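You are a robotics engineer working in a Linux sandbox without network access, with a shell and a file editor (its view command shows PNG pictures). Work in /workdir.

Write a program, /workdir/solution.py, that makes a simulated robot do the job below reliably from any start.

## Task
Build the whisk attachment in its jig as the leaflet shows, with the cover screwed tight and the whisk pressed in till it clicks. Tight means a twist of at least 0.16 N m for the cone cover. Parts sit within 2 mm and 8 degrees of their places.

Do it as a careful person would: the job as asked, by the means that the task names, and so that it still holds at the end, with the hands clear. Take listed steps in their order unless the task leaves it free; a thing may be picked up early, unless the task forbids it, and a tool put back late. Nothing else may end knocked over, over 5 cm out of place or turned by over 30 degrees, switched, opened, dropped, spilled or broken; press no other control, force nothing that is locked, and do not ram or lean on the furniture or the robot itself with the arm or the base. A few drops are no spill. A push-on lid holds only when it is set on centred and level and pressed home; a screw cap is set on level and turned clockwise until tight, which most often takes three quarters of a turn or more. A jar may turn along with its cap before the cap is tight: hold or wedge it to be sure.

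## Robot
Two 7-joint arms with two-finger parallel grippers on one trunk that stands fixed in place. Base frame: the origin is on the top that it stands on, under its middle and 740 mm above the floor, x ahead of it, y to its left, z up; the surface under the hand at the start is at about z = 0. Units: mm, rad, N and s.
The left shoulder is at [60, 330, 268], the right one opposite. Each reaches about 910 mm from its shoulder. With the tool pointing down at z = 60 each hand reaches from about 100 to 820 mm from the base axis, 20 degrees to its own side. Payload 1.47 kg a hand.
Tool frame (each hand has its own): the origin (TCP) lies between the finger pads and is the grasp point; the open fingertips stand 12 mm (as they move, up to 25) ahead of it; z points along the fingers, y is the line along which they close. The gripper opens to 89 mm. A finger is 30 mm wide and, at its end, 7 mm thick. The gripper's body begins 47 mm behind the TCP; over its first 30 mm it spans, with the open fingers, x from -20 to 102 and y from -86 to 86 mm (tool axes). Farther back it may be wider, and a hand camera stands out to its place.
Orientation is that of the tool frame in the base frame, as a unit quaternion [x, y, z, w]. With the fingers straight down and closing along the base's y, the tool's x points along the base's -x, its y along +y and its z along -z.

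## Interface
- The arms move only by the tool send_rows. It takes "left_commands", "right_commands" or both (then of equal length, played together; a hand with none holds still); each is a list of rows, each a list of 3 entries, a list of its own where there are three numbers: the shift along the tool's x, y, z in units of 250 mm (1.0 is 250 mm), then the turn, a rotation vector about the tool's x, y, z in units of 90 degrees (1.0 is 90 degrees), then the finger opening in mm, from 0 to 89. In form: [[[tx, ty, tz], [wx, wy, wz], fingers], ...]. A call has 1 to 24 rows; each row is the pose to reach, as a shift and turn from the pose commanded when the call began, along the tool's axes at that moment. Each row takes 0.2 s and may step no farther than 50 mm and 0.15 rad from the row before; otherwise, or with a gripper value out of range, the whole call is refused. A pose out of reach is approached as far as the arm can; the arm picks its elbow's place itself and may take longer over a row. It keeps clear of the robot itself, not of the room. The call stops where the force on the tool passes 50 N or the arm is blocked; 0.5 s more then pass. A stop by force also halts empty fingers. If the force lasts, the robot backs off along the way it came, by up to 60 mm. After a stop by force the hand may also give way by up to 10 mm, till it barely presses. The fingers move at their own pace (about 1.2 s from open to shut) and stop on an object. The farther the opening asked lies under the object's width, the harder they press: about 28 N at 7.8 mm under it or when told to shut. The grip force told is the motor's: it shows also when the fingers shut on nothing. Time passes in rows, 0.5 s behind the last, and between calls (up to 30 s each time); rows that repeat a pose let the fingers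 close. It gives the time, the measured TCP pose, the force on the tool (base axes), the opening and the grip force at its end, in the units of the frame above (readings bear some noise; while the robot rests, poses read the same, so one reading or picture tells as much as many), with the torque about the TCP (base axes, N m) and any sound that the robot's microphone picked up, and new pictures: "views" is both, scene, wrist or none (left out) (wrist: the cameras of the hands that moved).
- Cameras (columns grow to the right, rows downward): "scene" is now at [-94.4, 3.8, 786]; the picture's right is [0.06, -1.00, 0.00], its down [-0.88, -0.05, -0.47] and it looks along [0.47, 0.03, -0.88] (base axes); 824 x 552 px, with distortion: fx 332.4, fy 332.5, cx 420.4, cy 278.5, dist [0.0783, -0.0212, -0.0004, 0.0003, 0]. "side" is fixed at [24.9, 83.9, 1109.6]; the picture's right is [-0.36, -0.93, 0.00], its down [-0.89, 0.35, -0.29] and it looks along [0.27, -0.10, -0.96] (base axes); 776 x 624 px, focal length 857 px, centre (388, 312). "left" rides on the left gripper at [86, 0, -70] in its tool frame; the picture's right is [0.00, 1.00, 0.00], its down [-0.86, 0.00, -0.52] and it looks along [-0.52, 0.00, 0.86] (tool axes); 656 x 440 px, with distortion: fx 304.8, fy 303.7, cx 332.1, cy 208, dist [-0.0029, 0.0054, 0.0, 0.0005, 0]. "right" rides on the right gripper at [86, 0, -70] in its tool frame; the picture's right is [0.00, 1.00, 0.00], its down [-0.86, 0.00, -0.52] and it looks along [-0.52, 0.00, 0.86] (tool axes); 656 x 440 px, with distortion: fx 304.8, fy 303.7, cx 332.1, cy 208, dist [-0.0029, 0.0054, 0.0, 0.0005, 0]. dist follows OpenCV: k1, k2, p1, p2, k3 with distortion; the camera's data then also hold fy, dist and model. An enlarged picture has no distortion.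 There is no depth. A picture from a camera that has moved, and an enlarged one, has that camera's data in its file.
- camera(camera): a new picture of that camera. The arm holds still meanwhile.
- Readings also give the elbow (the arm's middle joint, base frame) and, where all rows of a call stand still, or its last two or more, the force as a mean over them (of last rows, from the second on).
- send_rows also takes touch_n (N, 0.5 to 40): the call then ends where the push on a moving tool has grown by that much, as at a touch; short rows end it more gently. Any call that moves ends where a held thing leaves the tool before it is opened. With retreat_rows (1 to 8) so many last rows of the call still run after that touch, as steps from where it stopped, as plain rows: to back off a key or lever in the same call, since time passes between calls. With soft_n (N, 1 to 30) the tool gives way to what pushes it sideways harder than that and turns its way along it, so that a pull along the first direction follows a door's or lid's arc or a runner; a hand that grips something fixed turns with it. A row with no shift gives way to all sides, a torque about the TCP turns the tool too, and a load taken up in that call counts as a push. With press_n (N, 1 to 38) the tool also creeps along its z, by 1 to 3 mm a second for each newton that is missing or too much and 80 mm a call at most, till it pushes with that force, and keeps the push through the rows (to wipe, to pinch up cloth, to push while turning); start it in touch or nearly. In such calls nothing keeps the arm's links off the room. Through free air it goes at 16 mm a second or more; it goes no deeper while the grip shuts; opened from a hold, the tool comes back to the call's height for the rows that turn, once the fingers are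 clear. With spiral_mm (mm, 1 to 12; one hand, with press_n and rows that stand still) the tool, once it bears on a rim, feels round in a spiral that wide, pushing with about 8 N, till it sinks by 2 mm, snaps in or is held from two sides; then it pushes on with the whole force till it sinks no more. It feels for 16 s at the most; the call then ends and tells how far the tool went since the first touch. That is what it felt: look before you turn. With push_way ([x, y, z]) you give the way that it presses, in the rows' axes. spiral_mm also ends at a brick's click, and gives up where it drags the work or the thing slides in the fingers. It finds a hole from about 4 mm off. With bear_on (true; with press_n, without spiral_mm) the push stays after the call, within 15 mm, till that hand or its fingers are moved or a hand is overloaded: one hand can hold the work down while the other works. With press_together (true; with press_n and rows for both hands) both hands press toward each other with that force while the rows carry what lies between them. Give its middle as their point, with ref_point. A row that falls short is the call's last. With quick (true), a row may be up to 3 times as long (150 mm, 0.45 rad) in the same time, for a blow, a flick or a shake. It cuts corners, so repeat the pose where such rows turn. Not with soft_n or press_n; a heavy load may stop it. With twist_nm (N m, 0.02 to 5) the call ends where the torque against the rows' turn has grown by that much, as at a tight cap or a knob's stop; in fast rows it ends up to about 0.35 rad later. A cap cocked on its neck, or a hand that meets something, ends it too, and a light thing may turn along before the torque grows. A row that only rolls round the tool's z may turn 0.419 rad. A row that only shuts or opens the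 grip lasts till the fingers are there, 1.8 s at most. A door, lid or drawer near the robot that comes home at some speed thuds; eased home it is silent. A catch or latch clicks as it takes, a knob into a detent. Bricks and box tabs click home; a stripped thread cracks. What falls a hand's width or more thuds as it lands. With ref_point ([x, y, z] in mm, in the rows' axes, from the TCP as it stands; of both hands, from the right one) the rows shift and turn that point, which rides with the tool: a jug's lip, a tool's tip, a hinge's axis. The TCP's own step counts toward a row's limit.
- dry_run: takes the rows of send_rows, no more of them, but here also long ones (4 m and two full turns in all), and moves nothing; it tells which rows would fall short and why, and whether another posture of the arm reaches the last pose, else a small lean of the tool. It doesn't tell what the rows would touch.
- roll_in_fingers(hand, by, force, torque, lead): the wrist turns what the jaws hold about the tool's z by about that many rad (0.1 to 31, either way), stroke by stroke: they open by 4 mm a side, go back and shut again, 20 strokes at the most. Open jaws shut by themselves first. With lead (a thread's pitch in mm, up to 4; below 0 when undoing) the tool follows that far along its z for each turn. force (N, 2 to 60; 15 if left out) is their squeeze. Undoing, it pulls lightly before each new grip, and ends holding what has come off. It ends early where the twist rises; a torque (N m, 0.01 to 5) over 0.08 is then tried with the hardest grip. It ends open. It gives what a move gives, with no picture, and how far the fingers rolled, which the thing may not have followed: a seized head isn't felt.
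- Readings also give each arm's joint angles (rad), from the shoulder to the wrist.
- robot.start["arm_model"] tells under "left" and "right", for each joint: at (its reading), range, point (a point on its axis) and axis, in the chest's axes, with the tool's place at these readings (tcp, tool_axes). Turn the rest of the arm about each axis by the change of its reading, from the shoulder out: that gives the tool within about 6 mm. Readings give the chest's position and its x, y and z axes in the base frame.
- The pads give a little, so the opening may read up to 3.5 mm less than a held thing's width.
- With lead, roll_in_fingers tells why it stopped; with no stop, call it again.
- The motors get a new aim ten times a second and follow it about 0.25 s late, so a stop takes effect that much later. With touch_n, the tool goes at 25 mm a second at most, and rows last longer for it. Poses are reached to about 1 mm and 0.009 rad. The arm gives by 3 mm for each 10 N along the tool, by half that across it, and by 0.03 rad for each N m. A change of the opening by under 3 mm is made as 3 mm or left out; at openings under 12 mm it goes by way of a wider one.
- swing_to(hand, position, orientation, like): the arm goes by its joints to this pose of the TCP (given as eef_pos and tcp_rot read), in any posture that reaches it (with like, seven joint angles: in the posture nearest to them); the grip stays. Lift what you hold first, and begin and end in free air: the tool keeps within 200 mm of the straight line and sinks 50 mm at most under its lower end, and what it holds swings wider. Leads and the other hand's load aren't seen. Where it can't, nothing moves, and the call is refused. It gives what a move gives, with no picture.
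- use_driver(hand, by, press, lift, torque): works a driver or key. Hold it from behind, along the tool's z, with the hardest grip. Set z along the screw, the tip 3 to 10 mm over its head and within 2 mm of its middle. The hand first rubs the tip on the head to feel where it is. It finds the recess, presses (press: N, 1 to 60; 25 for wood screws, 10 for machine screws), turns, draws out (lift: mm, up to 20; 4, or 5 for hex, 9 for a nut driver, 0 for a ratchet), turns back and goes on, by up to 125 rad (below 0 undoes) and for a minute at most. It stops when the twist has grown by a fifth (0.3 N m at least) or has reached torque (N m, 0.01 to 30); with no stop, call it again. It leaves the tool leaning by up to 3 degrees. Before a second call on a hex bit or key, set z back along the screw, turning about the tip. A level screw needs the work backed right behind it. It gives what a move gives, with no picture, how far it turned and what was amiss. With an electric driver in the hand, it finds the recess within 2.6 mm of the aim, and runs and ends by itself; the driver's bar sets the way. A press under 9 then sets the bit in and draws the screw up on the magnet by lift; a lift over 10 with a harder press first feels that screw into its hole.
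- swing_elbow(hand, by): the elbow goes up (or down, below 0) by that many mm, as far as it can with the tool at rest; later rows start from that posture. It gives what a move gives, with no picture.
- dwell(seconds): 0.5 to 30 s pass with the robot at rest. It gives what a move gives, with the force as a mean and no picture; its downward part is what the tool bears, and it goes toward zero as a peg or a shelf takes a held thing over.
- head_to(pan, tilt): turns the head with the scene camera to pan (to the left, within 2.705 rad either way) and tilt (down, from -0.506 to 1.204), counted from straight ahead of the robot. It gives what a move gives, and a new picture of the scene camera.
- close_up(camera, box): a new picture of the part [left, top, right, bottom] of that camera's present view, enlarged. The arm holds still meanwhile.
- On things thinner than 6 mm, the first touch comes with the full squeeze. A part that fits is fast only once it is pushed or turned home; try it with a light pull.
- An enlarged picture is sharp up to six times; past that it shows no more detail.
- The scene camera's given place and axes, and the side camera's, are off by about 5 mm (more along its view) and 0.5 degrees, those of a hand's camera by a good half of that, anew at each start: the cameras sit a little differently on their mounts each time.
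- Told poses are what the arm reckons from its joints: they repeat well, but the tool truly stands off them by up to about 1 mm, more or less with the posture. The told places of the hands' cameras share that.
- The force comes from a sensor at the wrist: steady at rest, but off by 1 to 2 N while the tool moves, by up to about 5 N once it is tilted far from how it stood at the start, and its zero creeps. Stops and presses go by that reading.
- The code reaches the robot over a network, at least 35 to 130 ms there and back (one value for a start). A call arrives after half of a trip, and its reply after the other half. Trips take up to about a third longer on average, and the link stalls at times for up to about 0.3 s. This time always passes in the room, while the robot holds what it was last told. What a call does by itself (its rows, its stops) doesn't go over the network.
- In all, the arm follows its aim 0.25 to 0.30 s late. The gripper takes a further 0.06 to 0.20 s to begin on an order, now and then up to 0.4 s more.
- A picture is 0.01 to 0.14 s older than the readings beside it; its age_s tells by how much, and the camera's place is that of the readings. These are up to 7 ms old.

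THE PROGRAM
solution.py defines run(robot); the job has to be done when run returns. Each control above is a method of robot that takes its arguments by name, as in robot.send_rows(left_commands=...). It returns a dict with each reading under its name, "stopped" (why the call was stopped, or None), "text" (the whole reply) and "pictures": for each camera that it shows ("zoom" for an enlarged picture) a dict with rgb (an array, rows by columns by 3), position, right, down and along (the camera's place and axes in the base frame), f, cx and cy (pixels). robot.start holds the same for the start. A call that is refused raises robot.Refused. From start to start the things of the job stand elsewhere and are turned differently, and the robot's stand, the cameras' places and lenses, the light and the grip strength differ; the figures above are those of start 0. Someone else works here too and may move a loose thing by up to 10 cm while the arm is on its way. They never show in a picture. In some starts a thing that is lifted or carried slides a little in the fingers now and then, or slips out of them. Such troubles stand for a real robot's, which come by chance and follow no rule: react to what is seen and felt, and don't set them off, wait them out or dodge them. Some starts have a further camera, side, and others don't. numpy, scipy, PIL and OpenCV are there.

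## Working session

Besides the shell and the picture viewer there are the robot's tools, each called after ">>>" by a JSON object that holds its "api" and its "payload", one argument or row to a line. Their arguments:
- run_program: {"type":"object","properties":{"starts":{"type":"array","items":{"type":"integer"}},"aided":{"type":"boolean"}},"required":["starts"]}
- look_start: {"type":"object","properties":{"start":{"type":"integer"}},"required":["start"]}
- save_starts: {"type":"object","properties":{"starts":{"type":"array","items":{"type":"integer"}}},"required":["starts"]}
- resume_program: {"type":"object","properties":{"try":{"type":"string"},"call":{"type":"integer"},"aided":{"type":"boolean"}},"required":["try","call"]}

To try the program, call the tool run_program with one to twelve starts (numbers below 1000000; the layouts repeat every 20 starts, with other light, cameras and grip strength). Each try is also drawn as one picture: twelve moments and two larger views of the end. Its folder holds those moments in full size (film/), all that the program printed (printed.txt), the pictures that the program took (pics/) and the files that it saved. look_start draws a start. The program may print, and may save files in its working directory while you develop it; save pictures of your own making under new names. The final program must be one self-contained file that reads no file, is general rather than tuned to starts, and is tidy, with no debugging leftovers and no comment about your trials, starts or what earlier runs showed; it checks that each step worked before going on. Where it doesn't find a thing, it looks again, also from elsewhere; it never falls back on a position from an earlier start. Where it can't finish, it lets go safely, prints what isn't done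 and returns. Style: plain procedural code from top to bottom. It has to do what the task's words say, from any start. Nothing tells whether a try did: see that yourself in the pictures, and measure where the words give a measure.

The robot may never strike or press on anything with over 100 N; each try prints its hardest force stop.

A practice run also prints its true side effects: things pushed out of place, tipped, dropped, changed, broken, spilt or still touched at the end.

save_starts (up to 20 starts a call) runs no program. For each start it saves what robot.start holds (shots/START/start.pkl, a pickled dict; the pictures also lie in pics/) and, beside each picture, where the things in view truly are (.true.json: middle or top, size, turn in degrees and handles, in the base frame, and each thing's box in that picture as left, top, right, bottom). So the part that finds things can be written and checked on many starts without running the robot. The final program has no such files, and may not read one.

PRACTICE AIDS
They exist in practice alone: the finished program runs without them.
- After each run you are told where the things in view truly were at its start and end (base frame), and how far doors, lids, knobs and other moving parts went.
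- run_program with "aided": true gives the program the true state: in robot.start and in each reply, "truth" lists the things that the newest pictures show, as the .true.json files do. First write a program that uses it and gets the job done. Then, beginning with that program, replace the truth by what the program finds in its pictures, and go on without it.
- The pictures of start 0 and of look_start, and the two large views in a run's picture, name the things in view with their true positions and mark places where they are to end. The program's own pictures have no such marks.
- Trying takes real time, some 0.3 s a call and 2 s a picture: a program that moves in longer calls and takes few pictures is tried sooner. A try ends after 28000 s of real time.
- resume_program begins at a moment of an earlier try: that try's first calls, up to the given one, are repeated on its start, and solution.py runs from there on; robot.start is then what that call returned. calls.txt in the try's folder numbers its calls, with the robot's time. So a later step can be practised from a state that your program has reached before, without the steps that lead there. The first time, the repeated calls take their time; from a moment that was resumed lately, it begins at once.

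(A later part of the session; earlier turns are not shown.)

>>> {"api": "run_program", "payload": {
  "starts": [220,223,225,222],
  "aided": true
}}

```text
start 220: the program ran to its end; ended at 98 s after 46 calls; force stops 0; side effects: none; picture: runs/051_start220/film.png
truly, at the start (base frame, mm): gearbox cup middle [160.0, -28.0, 12.0], turned -45.0 degrees; wide bush middle [462.0, 75.0, 4.0], turned -163.0 degrees; sun pinion middle [327.0, -234.0, 15.0], turned -82.0 degrees; planet carrier middle [359.0, 106.0, 11.0], turned -119.0 degrees; planet gear middle [468.0, -50.0, 5.0], turned -40.0 degrees; planet gear middle [296.0, -136.0, 5.0], turned 113.0 degrees; planet gear middle [281.0, 22.0, 5.0], turned 93.0 degrees; ring gear middle [319.0, 199.0, 9.0], turned -178.0 degrees; output spindle middle [414.0, -417.0, 20.0], turned -125.0 degrees; spacer middle [372.0, -224.0, 4.0], turned 25.0 degrees; spindle bearing middle [235.0, -124.0, 4.0], turned -3.0 degrees; cone cover middle [225.0, 302.0, 26.0], turned -8.0 degrees; splash seal middle [335.0, 258.0, 4.0], turned -2.0 degrees; balloon whisk middle [540.0, -338.0, 16.0], turned 64.0 degrees; whisk holder middle [450.0, -250.0, 8.0], turned -90.0 degrees; leaflet middle [626.0, -1.0, 133.0], turned -92.0 degrees
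truly, at the end (base frame, mm): gearbox cup middle [160.0, -28.0, 12.0], turned -45.0 degrees; wide bush middle [462.0, 75.0, 4.0], turned -163.0 degrees; sun pinion middle [327.0, -234.0, 15.0], turned -82.0 degrees; planet carrier middle [359.0, 106.0, 11.0], turned -119.0 degrees; planet gear middle [468.0, -50.0, 5.0], turned -40.0 degrees; planet gear middle [296.0, -136.0, 5.0], turned 113.0 degrees; planet gear middle [281.0, 22.0, 5.0], turned 93.0 degrees; ring gear middle [319.0, 199.0, 9.0], turned -178.0 degrees; output spindle middle [414.0, -417.0, 20.0], turned -125.0 degrees; spacer middle [372.0, -224.0, 4.0], turned 25.0 degrees; spindle bearing middle [235.0, -124.0, 4.0], turned -3.0 degrees; cone cover middle [225.0, 302.0, 26.0], turned -8.0 degrees; splash seal middle [335.0, 258.0, 4.0], turned -2.0 degrees; balloon whisk middle [540.0, -338.0, 16.0], turned 64.0 degrees; whisk holder middle [450.0, -250.0, 8.0], turned -90.0 degrees
left [200 150] tip -1.0 F1.0 up 4.3; [440 150] tip -1.4 F0.9 up 4.8; [ 250 -190] tip -2.3 F0.8 up 4.7; [380 380] tip -0.7 F0.8 up 3.9
right [ 180 -150] tip 0.2 F0.6 up 4.2; [ 440 -130] tip -0.0 F0.2 up 4.8; [250 150] tip -0.0 F0.2 up 4.3; [ 370 -370] tip 0.2 F0.7 up 4.1

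start 223: the program ran to its end; ended at 94 s after 47 calls; force stops 2, the hardest at 72 N; side effects: none; picture: runs/051_start223/film.png
truly, at the start (base frame, mm): gearbox cup middle [149.0, 206.0, 12.0], turned 130.0 degrees; wide bush middle [355.0, 203.0, 4.0], turned -149.0 degrees; sun pinion middle [187.0, -11.0, 15.0], turned 89.0 degrees; planet carrier middle [271.0, -147.0, 11.0], turned -33.0 degrees; planet gear middle [199.0, 41.0, 5.0], turned -129.0 degrees; planet gear middle [336.0, 118.0, 5.0], turned 177.0 degrees; planet gear middle [215.0, -174.0, 5.0], turned -29.0 degrees; ring gear middle [289.0, 234.0, 9.0], turned 97.0 degrees; output spindle middle [255.0, 154.0, 20.0], turned 115.0 degrees; spacer middle [380.0, -15.0, 4.0], turned -27.0 degrees; spindle bearing middle [136.0, -262.0, 4.0], turned 167.0 degrees; cone cover middle [97.0, 53.0, 26.0], turned -169.0 degrees; splash seal middle [375.0, 295.0, 4.0], turned -77.0 degrees; balloon whisk middle [322.0, 59.0, 21.0], turned -180.0 degrees; leaflet middle [533.0, 25.0, 133.0], turned -91.0 degrees; whisk holder middle [350.0, -200.0, 8.0], turned -90.0 degrees
truly, at the end (base frame, mm): gearbox cup middle [149.0, 206.0, 12.0], turned 130.0 degrees; wide bush middle [355.0, 203.0, 4.0], turned -149.0 degrees; sun pinion middle [187.0, -11.0, 15.0], turned 89.0 degrees; planet carrier middle [271.0, -147.0, 11.0], turned -33.0 degrees; planet gear middle [199.0, 41.0, 5.0], turned -129.0 degrees; planet gear middle [336.0, 118.0, 5.0], turned 177.0 degrees; planet gear middle [215.0, -174.0, 5.0], turned -29.0 degrees; ring gear middle [289.0, 234.0, 9.0], turned 97.0 degrees; output spindle middle [255.0, 154.0, 20.0], turned 115.0 degrees; spacer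 middle [380.0, -15.0, 4.0], turned -27.0 degrees; spindle bearing middle [136.0, -262.0, 4.0], turned 167.0 degrees; cone cover middle [97.0, 53.0, 26.0], turned -169.0 degrees; splash seal middle [375.0, 295.0, 4.0], turned -77.0 degrees; balloon whisk middle [322.0, 59.0, 21.0], turned -180.0 degrees; whisk holder middle [350.0, -200.0, 8.0], turned -90.0 degrees
left [190 150] tip -0.1 F0.4 up 3.5; [440 150] tip 32.5 F1.3 up 3.9; [ 220 -110] tip -0.6 F0.9 up 4.6; [380 380] tip -0.2 F0.7 up 4.2
right [ 170 -130] tip 0.1 F0.7 up 4.5; [ 450 -140] tip 52.8 F1.3 up 4.4; [200 130] tip 0.4 F1.0 up 3.4; [ 380 -380] tip 0.1 F1.0 up 4.8

start 225: the program crashed; ended at 29 s after 15 calls; force stops 1, the hardest at 50 N; side effects: none; picture: runs/051_start225/film.png
truly, at the start (base frame, mm): gearbox cup middle [149.0, 31.0, 12.0], turned 2.0 degrees; wide bush middle [229.0, 178.0, 4.0], turned -176.0 degrees; sun pinion middle [334.0, -347.0, 15.0], turned 149.0 degrees; planet carrier middle [151.0, -128.0, 11.0], turned 30.0 degrees; planet gear middle [437.0, -343.0, 5.0], turned -62.0 degrees; planet gear middle [518.0, -266.0, 5.0], turned -175.0 degrees; planet gear middle [452.0, -375.0, 5.0], turned 90.0 degrees; ring gear middle [252.0, -14.0, 9.0], turned 172.0 degrees; output spindle middle [637.0, -396.0, 20.0], turned -33.0 degrees; spacer middle [255.0, -323.0, 4.0], turned 112.0 degrees; spindle bearing middle [338.0, -255.0, 4.0], turned -112.0 degrees; cone cover middle [232.0, -162.0, 26.0], turned 126.0 degrees; splash seal middle [304.0, 20.0, 4.0], turned 31.0 degrees; balloon whisk middle [342.0, -483.0, 15.0], turned -177.0 degrees; leaflet middle [555.0, 39.0, 133.0], turned -41.0 degrees; whisk holder middle [601.0,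 -247.0, 8.0], turned -45.0 degrees
truly, at the end (base frame, mm): gearbox cup middle [149.0, 31.0, 12.0], turned 2.0 degrees; wide bush middle [229.0, 178.0, 4.0], turned -176.0 degrees; sun pinion middle [334.0, -347.0, 15.0], turned 149.0 degrees; planet carrier middle [151.0, -128.0, 11.0], turned 30.0 degrees; planet gear middle [437.0, -343.0, 5.0], turned -62.0 degrees; planet gear middle [518.0, -266.0, 5.0], turned -175.0 degrees; planet gear middle [452.0, -375.0, 5.0], turned 90.0 degrees; ring gear middle [252.0, -14.0, 9.0], turned 172.0 degrees; output spindle middle [637.0, -396.0, 20.0], turned -33.0 degrees; spacer middle [255.0, -323.0, 4.0], turned 112.0 degrees; spindle bearing middle [338.0, -255.0, 4.0], turned -112.0 degrees; cone cover middle [232.0, -162.0, 26.0], turned 126.0 degrees; splash seal middle [304.0, 20.0, 4.0], turned 31.0 degrees; balloon whisk middle [342.0, -483.0, 15.0], turned -177.0 degrees; leaflet middle [566.0, 47.0, 133.0], turned -44.0 degrees; whisk holder middle [601.0, -247.0, 8.0], turned -45.0 degrees
Traceback (most recent call last):
  File "solution.py", line 2056, in run
    travel(robot, hand, np.r_[s, 200, yaw, 0], 34)
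    ~~~~~~^^^^^^^^^^^^^^^^^^^^^^^^^^^^^^^^^^^^^^^^
  File "solution.py", line 795, in travel
    raise Trouble("the arm didn't get to its place")
<run_path>.Trouble: the arm didn't get to its place

start 222: the program ran to its end; ended at 97 s after 47 calls; force stops 0; side effects: none; picture: runs/051_start222/film.png
truly, at the start (base frame, mm): gearbox cup middle [198.0, 217.0, 12.0], turned -90.0 degrees; wide bush middle [186.0, 54.0, 4.0], turned 87.0 degrees; sun pinion middle [272.0, 46.0, 15.0], turned -145.0 degrees; planet carrier middle [451.0, 190.0, 11.0], turned 77.0 degrees; planet gear middle [460.0, 117.0, 5.0], turned -28.0 degrees; planet gear middle [473.0, -49.0, 5.0], turned -128.0 degrees; planet gear middle [279.0, -63.0, 5.0], turned 38.0 degrees; ring gear middle [296.0, 257.0, 9.0], turned -164.0 degrees; output spindle middle [217.0, -174.0, 20.0], turned 88.0 degrees; spacer middle [459.0, 81.0, 4.0], turned 24.0 degrees; spindle bearing middle [362.0, -97.0, 4.0], turned 165.0 degrees; cone cover middle [355.0, 355.0, 26.0], turned 147.0 degrees; splash seal middle [125.0, 242.0, 4.0], turned 154.0 degrees; balloon whisk middle [339.0, -204.0, 15.0], turned 165.0 degrees; leaflet middle [632.0, 13.0, 133.0], turned -90.0 degrees; whisk holder middle [450.0, -200.0, 8.0], turned -90.0 degrees
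truly, at the end (base frame, mm): gearbox cup middle [198.0, 217.0, 12.0], turned -90.0 degrees; wide bush middle [186.0, 54.0, 4.0], turned 87.0 degrees; sun pinion middle [272.0, 46.0, 15.0], turned -145.0 degrees; planet carrier middle [451.0, 190.0, 11.0], turned 77.0 degrees; planet gear middle [460.0, 117.0, 5.0], turned -28.0 degrees; planet gear middle [473.0, -49.0, 5.0], turned -128.0 degrees; planet gear middle [279.0, -63.0, 5.0], turned 38.0 degrees; ring gear middle [296.0, 257.0, 9.0], turned -164.0 degrees; output spindle middle [217.0, -174.0, 20.0], turned 88.0 degrees; spacer middle [459.0, 81.0, 4.0], turned 24.0 degrees; spindle bearing middle [362.0, -97.0, 4.0], turned 165.0 degrees; cone cover middle [355.0, 355.0, 26.0], turned 147.0 degrees; splash seal middle [125.0, 242.0, 4.0], turned 154.0 degrees; balloon whisk middle [339.0, -204.0, 15.0], turned 165.0 degrees; whisk holder middle [450.0, -200.0, 8.0], turned -90.0 degrees
left [200 150] tip 0.5 F0.9 up 4.2; [400 150] tip 0.5 F0.1 up 3.7; [ 250 -120] tip 0.3 F0.3 up 4.0; [400 400] tip 0.4 F0.3 up 4.3
right [ 190 -120] tip 0.3 F-0.2 up 4.0; [ 410 -310] tip 0.2 F0.7 up 4.8; [250 150] tip 0.1 F0.4 up 4.2; [ 380 -380] tip 0.1 F0.7 up 4.4
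```

```bash
cd /workdir; cat dev/src/20_vision.py; sed -n 1,60p dev/src/40_room.py; sed -n 88,116p dev/src/10_models.py
```

```text
# ---------------------------------------------------------------- measuring in pictures


def make_view(picture, position=None):
    """A picture with its camera: axes holds right, down and along as columns."""
    u, _, v = np.linalg.svd(np.stack([picture["right"], picture["down"], picture["along"]], 1))
    image = cv2.GaussianBlur(16 * np.sqrt(picture["rgb"].astype(np.float32) + 4), (0, 0), 1.0)
    grain = np.median(np.linalg.norm(image[::3, 1:] - image[::3, :-1], axis=2))
    return dict(rgb=picture["rgb"], image=image, grain=max(grain, 0.5), axes=u @ v,
                eye=np.array(picture["position"] if position is None else position, float),
                focal=np.array([picture["f"], picture.get("fy", picture["f"])]),
                centre=np.array([picture["cx"], picture["cy"]]) - 0.5)


def remounted(view, error):
    """The view with its camera shifted and turned by error, given in the camera's axes."""
    return dict(view, eye=view["eye"] + view["axes"] @ error[:3],
                axes=view["axes"] @ Rotation.from_rotvec(error[3:]).as_matrix())


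def project(view, points):
    local = (np.asarray(points, float) - view["eye"]) @ view["axes"]
    return view["centre"] + view["focal"] * local[..., :2] / np.maximum(local[..., 2:], 1)


def on_plane(view, pixels, z):
    flat = (np.asarray(pixels, float) - view["centre"]) / view["focal"]
    way = np.concatenate([flat, np.ones_like(flat[..., :1])], -1) @ view["axes"].T
    return view["eye"] + way * (z - view["eye"][2]) / np.minimum(way[..., 2:], -1e-3)


def pixels_per_mm(view, point):
    return view["focal"][0] / ((point - view["eye"]) @ view["axes"][:, 2])


def within(view, pixels, margin=3):
    return ((pixels > margin) & (pixels < np.array(view["rgb"].shape[1::-1]) - 1 - margin)).all(-1)


def sample(image, pixels):
    pixels = pixels.astype(np.float32)
    return cv2.remap(image, pixels[..., 0], pixels[..., 1], cv2.INTER_LINEAR, borderMode=cv2.BORDER_REPLICATE)


def seen_edges(view, name, pose):
    """The thing's edges, in its own frame, that lie in the picture and aren't hidden by fingers or other parts."""
    position, rotation = pose
    edges = part_edges(name, (view["eye"] - position) @ rotation, looks_fallen(name, pose))
    points = edges[:, :3] @ rotation.T + position
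    pixels = project(view, points)
    keep = within(view, pixels)
    for hull, origin, outward in view.get("fingers", []):
        covered = np.array([cv2.pointPolygonTest(hull, tuple(pixel), False) > 0 for pixel in pixels.tolist()], bool)
        keep &= ~(covered & ((points - origin) @ outward > 0.5))
    for other, (origin, axes) in view.get("solids", []):
        keep &= ~shaded(PARTS[other]["profile"], (points - origin) @ axes, (view["eye"] - origin) @ axes)
    return edges[keep]


def edge_normals(view, edges, pose):
    position, rotation = pose
    points = edges[:, :3] @ rotation.T + position
    pixels = project(view, points)
    tangents = project(view, points + 0.05 * edges[:, 3:] @ rotation.T) - pixels
    tangents /= np.linalg.norm(tangents, axis=1, keepdims=True) + 1e-9
    return pixels, tangents[:, ::-1] * [-1, 1]


def snap(view, edges, pose, reach):
    """For each edge point: the picture's edge near it (within reach pixels), its normal and a weight."""
    pixels, normals = edge_normals(view, edges, pose)
    steps = np.arange(-np.ceil(reach) - 1, np.ceil(reach) + 1.1, 0.5)
    line = pixels[:, None] + steps[:, None] * normals[:, None]
    aside = 1.5 * normals[:, None, ::-1] * [-1, 1]
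    shades = sum(sample(view["image"], line + k * aside) for k in (-1, 0, 1)) / 3
    slope = np.linalg.norm(shades[:, 2:] - shades[:, :-2], axis=2)
    inner, steps = slope[:, 1:-1], steps[2:-2]
    merit = np.sqrt(inner) * (inner >= slope[:, 2:]) * (inner >= slope[:, :-2]) * np.exp(-(steps / reach) ** 2)
    rows, best = np.arange(len(pixels)), merit.argmax(1)
    a, b, c = slope[rows, best], slope[rows, best + 1], slope[rows, best + 2]
    offset = np.clip(steps[best] + 0.25 * (a - c) / np.minimum(a - 2 * b + c, -1e-6), -reach - 1, reach + 1)
    weight = np.clip((b - 1.3 * view["grain"]) / (3 + 2 * view["grain"]), 0, 1) * (merit.max(1) > 0)
    return pixels + offset[:, None] * normals, normals, weight


def solve(misses, start, slack, guess, soft):
    """One robust Gauss-Newton step from guess; each unknown is tied to start within its slack."""
    now = misses(guess)
    jacobian = np.stack([(misses(guess + 1e-4 * unit) - now) / 1e-4 for unit in np.eye(len(guess))], 1)
    tie = (3 * soft / np.asarray(slack, float)) ** 2
    step = np.zeros(len(guess))
    for _ in range(5):
        weighted = jacobian.T / (1 + ((now + jacobian @ step) / soft) ** 2)
        step = -np.linalg.solve(weighted @ jacobian + np.diag(tie), weighted @ now + tie * (guess - start))
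    return guess + step


def nudged(pose, change, pivot):
    """The pose shifted by change[:3] and turned by change[3:] about the point pivot mm up its axis."""
    position, rotation = pose
    turned = Rotation.from_rotvec(change[3:]).as_matrix() @ rotation
    return position + change[:3] + pivot * (rotation[:, 2] - turned[:, 2]), turned


def fit(view, name, pose, rise=0.3, lean=0.002, reach=1.0):
    """Lays the thing's edges on the picture's.  rise and lean say how far its height and tilt may be off, reach
    how far (mm) its edges.  Gives the pose and the share of its edges that were found."""
    part = PARTS.get(name, dict(height=0, folds=2))
    slack = [5, 5, rise, lean, lean, 0.3 if part["folds"] or lying(pose) else 1e-4]
    pivot, change, share = min(part["height"], 45) * 0.7, np.zeros(6), 0.0
    for pixels in np.geomspace(max(3, reach * pixels_per_mm(view, pose[0])), 2, 6).tolist() + [2]:
        edges = seen_edges(view, name, nudged(pose, change, pivot))
        if len(edges) < 25:
            return pose, 0.0
        found, normals, weight = snap(view, edges, nudged(pose, change, pivot), pixels)

        def misses(trial):
            position, rotation = nudged(pose, trial, pivot)
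            return ((project(view, edges[:, :3] @ rotation.T + position) - found) * normals).sum(1)

        change = solve(lambda trial: weight * misses(trial), np.zeros(6), slack, change, pixels / 4)
        share = np.mean(np.minimum(2 * weight, 1) * (np.abs(misses(change)) < 1.2))
    return nudged(pose, change, pivot), share


def doubled(ways):
    """The vectors at twice their angles, so that opposite ones agree."""
    return np.stack([ways[..., 0] ** 2 - ways[..., 1] ** 2, 2 * ways[..., 0] * ways[..., 1]], -1)


def edge_field(view, scale):
    """The picture's edges at a reduced scale, each as a vector at twice its angle and of length up to 1."""
    key = round(scale, 1)
    fields = view.setdefault("fields", {})
    if key not in fields:
        image = cv2.resize(view["image"], None, fx=key, fy=key, interpolation=cv2.INTER_AREA)
        gx, gy = cv2.Scharr(image, -1, 1, 0) / 32, cv2.Scharr(image, -1, 0, 1) / 32
        field = np.dstack([(gx * gx - gy * gy).sum(2), (2 * gx * gy).sum(2)])
        energy = (gx * gx + gy * gy).sum(2)
        fields[key] = cv2.GaussianBlur(field / (energy + 9 + 4 * np.median(energy))[..., None], (0, 0), 0.6)
    return fields[key], key


def accord(agreed, ways):
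    """One score for edge points that agree so well with a picture.  Edges of all directions have to."""
    weights = (1 + ways @ np.array(hoop((0, 0), 1, 0))[:, :2].T) ** 2
    return min(agreed.mean(), (agreed @ weights / (weights.sum(0) + 12)).min() + 0.15)


def match(view, name, pose, radius, fineness=3.0):
    """Slides the thing level by up to radius mm to where its edges agree best with the picture: (score, pose)."""
    position, rotation = pose
    edges = seen_edges(view, name, pose)
    if len(edges) < 25:
        return 0.0, pose
    middle = position + rotation @ edges[:, :3].mean(0)
    field, scale = edge_field(view, np.clip(fineness / pixels_per_mm(view, middle), 0.1, 1))
    pixels, normals = edge_normals(view, edges, pose)
    cells, ways = np.round((pixels + 0.5) * scale - 0.5).astype(int), doubled(normals)
    low, room = cells.min(0), int(radius * pixels_per_mm(view, middle) * scale) + 1
    template = np.zeros(tuple(cells.max(0) - low + 1)[::-1] + (2,), np.float32)
    np.add.at(template, (cells[:, 1] - low[1], cells[:, 0] - low[0]), ways)
    shift = np.float32([[1, 0, room - low[0]], [0, 1, room - low[1]]])
    window = cv2.warpAffine(field, shift, (template.shape[1] + 2 * room, template.shape[0] + 2 * room))
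    best = np.array(cv2.minMaxLoc(cv2.matchTemplate(window, template, cv2.TM_CCORR))[3])
    columns, rows = (cells - low + best).T
    moved = on_plane(view, project(view, middle) + (best - room) / scale, middle[2])
    agreed = (window[rows, columns] * ways).sum(1)
    return agreed.mean() if name == "whisk" else accord(agreed, ways), (position + moved - middle, rotation)


def agreement(view, name, pose):
    """For each edge point in sight, from -1 to 1: how plainly the picture has an edge there that runs its way.
    Gives these and the points' doubled normals."""
    pixels, normals = edge_normals(view, seen_edges(view, name, pose), pose)
    field, scale = edge_field(view, np.clip(3 / pixels_per_mm(view, pose[0]), 0.2, 1))
    return (sample(field, (pixels[None] + 0.5) * scale - 0.5)[0] * doubled(normals)).sum(1), doubled(normals)


def turned_round(pose, folds, count):
    """The pose, and that many in all that differ from it by a turn about its axis."""
    return [(pose[0], pose[1] @ spin(TURN / folds * k / count)) for k in range(count)] if folds else [pose]


def locate(view, name, pose, radius, rise=0.3, lean=0.002):
    """Finds the thing within radius mm of the pose, however it is turned: (pose, share of its edges found)."""
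    folds = PARTS[name]["folds"] if name in PARTS else 0
    for reach in (radius, 2.0) if radius > 4 else (radius,):
        _, pose = max((match(view, name, turned, reach) for turned in turned_round(pose, folds, 6)), key=first)
    pose, share = fit(view, name, pose, rise, lean, 0.7)
    if folds in (2, 3) and share > 0.3:
        pose = max(turned_round(pose, folds, 45), key=lambda turned: np.sum(agreement(view, name, turned)[0] - 0.25))
        pose, share = fit(view, name, pose, rise, lean, 0.7)
    return pose, share


# ---------------------------------------------------------------- keeping clear of things

# Joint angles for the parked hand: with the elbow out of the head camera's view, and ready for work.
FOLDED = [0.9, -1.0, -0.75, 2.2, -0.65, 1.75, -1.6]
READY = [-0.45, -0.62, 0, 2.33, 0, 1.43, -2.29]
BODY_POINTS = np.array([(x, y, -47) for x in (-20, 0, 20) for y in np.linspace(-66, 66, 11)]
                       + [(x, y, -47) for x in np.linspace(36, 102, 6) for y in np.linspace(-36, 36, 7)]
                       + [(42 * np.cos(a), 64 * np.sin(a), z) for a in np.arange(16) * TURN / 16
                          for z in (-77, -165, -260)])


def discs(name, pose):
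    """Rows of (x, y, radius, top): upright cylinders that together hold the thing."""
    slant, bottom, rows = np.sin(tilt(pose[1])), 0.0, []
    for radius, top in PARTS[name]["bulk"]:
        for height in np.linspace(bottom, top, 2 + int((top - bottom) * slant / 8)):
            point = along(pose, height)
            rows.append([point[0], point[1], radius, point[2] + radius * slant])
        bottom = top
    return np.array(rows)


def slab(pose, length, width, top):
    spots = np.array([(x, y, 0) for x in np.linspace(-1, 1, int(length / 12)) * (length / 2 - 7)
                      for y in np.linspace(-1, 1, int(width / 12)) * (width / 2 - 7)]) @ pose[1].T + pose[0]
    return np.c_[spots[:, :2], np.tile([9, top], (len(spots), 1))]


def jig_discs(jig):
    nuts = [[*(jig[0] + jig[1] @ [37 * x, 51 * y, 0])[:2], 6, PLATE_TOP + 4] for x in (-1, 1) for y in (-1, 1)]
    return np.vstack([slab(jig, 95, 123, PLATE_TOP), [[*jig[0][:2], 37, PLATE_TOP + 8]], nuts])


def obstacles(but=None):
    """Everything on the bench as discs, but for the given thing."""
    things = [thing for thing in state["loose"] + state["fitted"] if thing is not but]
    return np.vstack([state["furniture"]] + [discs(thing["name"], thing["pose"]) for thing in things])


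def tall_furniture():
    return state["furniture"][state["furniture"][:, 3] > 30]


def floor_at(spot, blocks):
    """The point on the bench, or on top of the discs that stand there, at this spot."""
    return np.r_[spot[:2], blocks[gaps(spot[None], blocks)[0] < 0, 3].max(initial=0)]


def stack_top():
    return max([PLATE_TOP + 8] + [discs(thing["name"], thing["pose"])[:, 3].max() for thing in state["fitted"]])


def finger_points(opening):
    gap, tip = opening / 2, tip_reach(opening)
    return np.array([(x, side * (gap + out), tip - back) for x in np.linspace(-15, 15, 5) for side in (-1, 1)
                     for out, back in ((0, 0), (7, 0), (13, 10), (14, 25), (15, 42), (25, 52), (36, 62))])


                    sides=[1], folds=0, bulk=[(11, 8)]),
    "cover": dict(profile=[(6.55, 0), (29.2, 0), (29.2, 25.4), (15.4, 44.6), (14.4, 51.3), (13.4, 52.3), (6.55, 52.3)],
                  rims=[1, 2, 4, 5, 6], sides=[1, 2], folds=0, bulk=[(29.5, 29), (25, 38), (19, 52.3)]),
    "seal": dict(profile=washer(6.3, 10.5, 8, 0.72, 1.2, 0.75), sides=[1], folds=0, bulk=[(10.5, 8)]),
    "whisk": dict(profile=[(0, 0), (2.5, 0), (2.5, 10), (5.5, 10), (7, 11.5), (7, 43), (5, 45), (0, 45)],
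                  rims=[1, 4, 5, 6], sides=[1, 4], wires=True, folds=8,
                  bulk=[(2.5, 10), (7, 58), (12, 78), (18, 99), (23.5, 145), (17, 159)]),
}

# usual: how well its edges agree with a picture from afar, standing and fallen; colour: its brightness, redness and
# blueness against the bench; slants: the angles of its axis over level at which it can rest when it doesn't stand.
LOOKS = {
    "cup": dict(usual=(0.68, 0.6), colour=(-0.47, 0.04, 0.0), slants=[-QUARTER, 0]),
    "bush": dict(usual=(0.85, 0.7), colour=(0.1, 0.32, -0.53), slants=[0]),
    "sun pinion": dict(usual=(0.47, 0.45), colour=(0.3, 0.01, 0.0), slants=[-QUARTER, 0, 0.18]),
    "carrier": dict(usual=(0.6, 0.55), colour=(0.13, 0.44, -0.42), slants=[-QUARTER, 0, -0.3]),
    "planet": dict(usual=(0.38, 0.5), colour=(0.66, 0.05, -0.08), slants=[0]),
    "ring gear": dict(usual=(0.6, 0.6), colour=(-0.26, -0.43, -0.03), slants=[0]),
    "spindle": dict(usual=(0.72, 0.6), colour=(0.6, 0.03, -0.01), slants=[-0.36]),
    "spacer": dict(usual=(0.82, 0.7), colour=(-0.04, -0.52, -0.55), slants=[0]),
    "bearing": dict(usual=(0.72, 0.6), colour=(0.0, 0.17, -0.03), slants=[0]),
    "cover": dict(usual=(0.77, 0.65), colour=(-0.78, 0.02, 0.02), slants=[-QUARTER, 0, -0.52]),
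    "seal": dict(usual=(0.85, 0.7), colour=(-0.19, 0.85, -0.07), slants=[0]),
    "whisk": dict(usual=0.45),
}

# width: across the fingers; hold: the fingertips' height on it when it stands; waists: (height, width) where it is
# taken when it doesn't; squeeze: how far a soft part is pressed; seat: its underside's height when fitted; release:
# that height when it is let go, where the fingers need room; thread: that height before it is screwed down.
```

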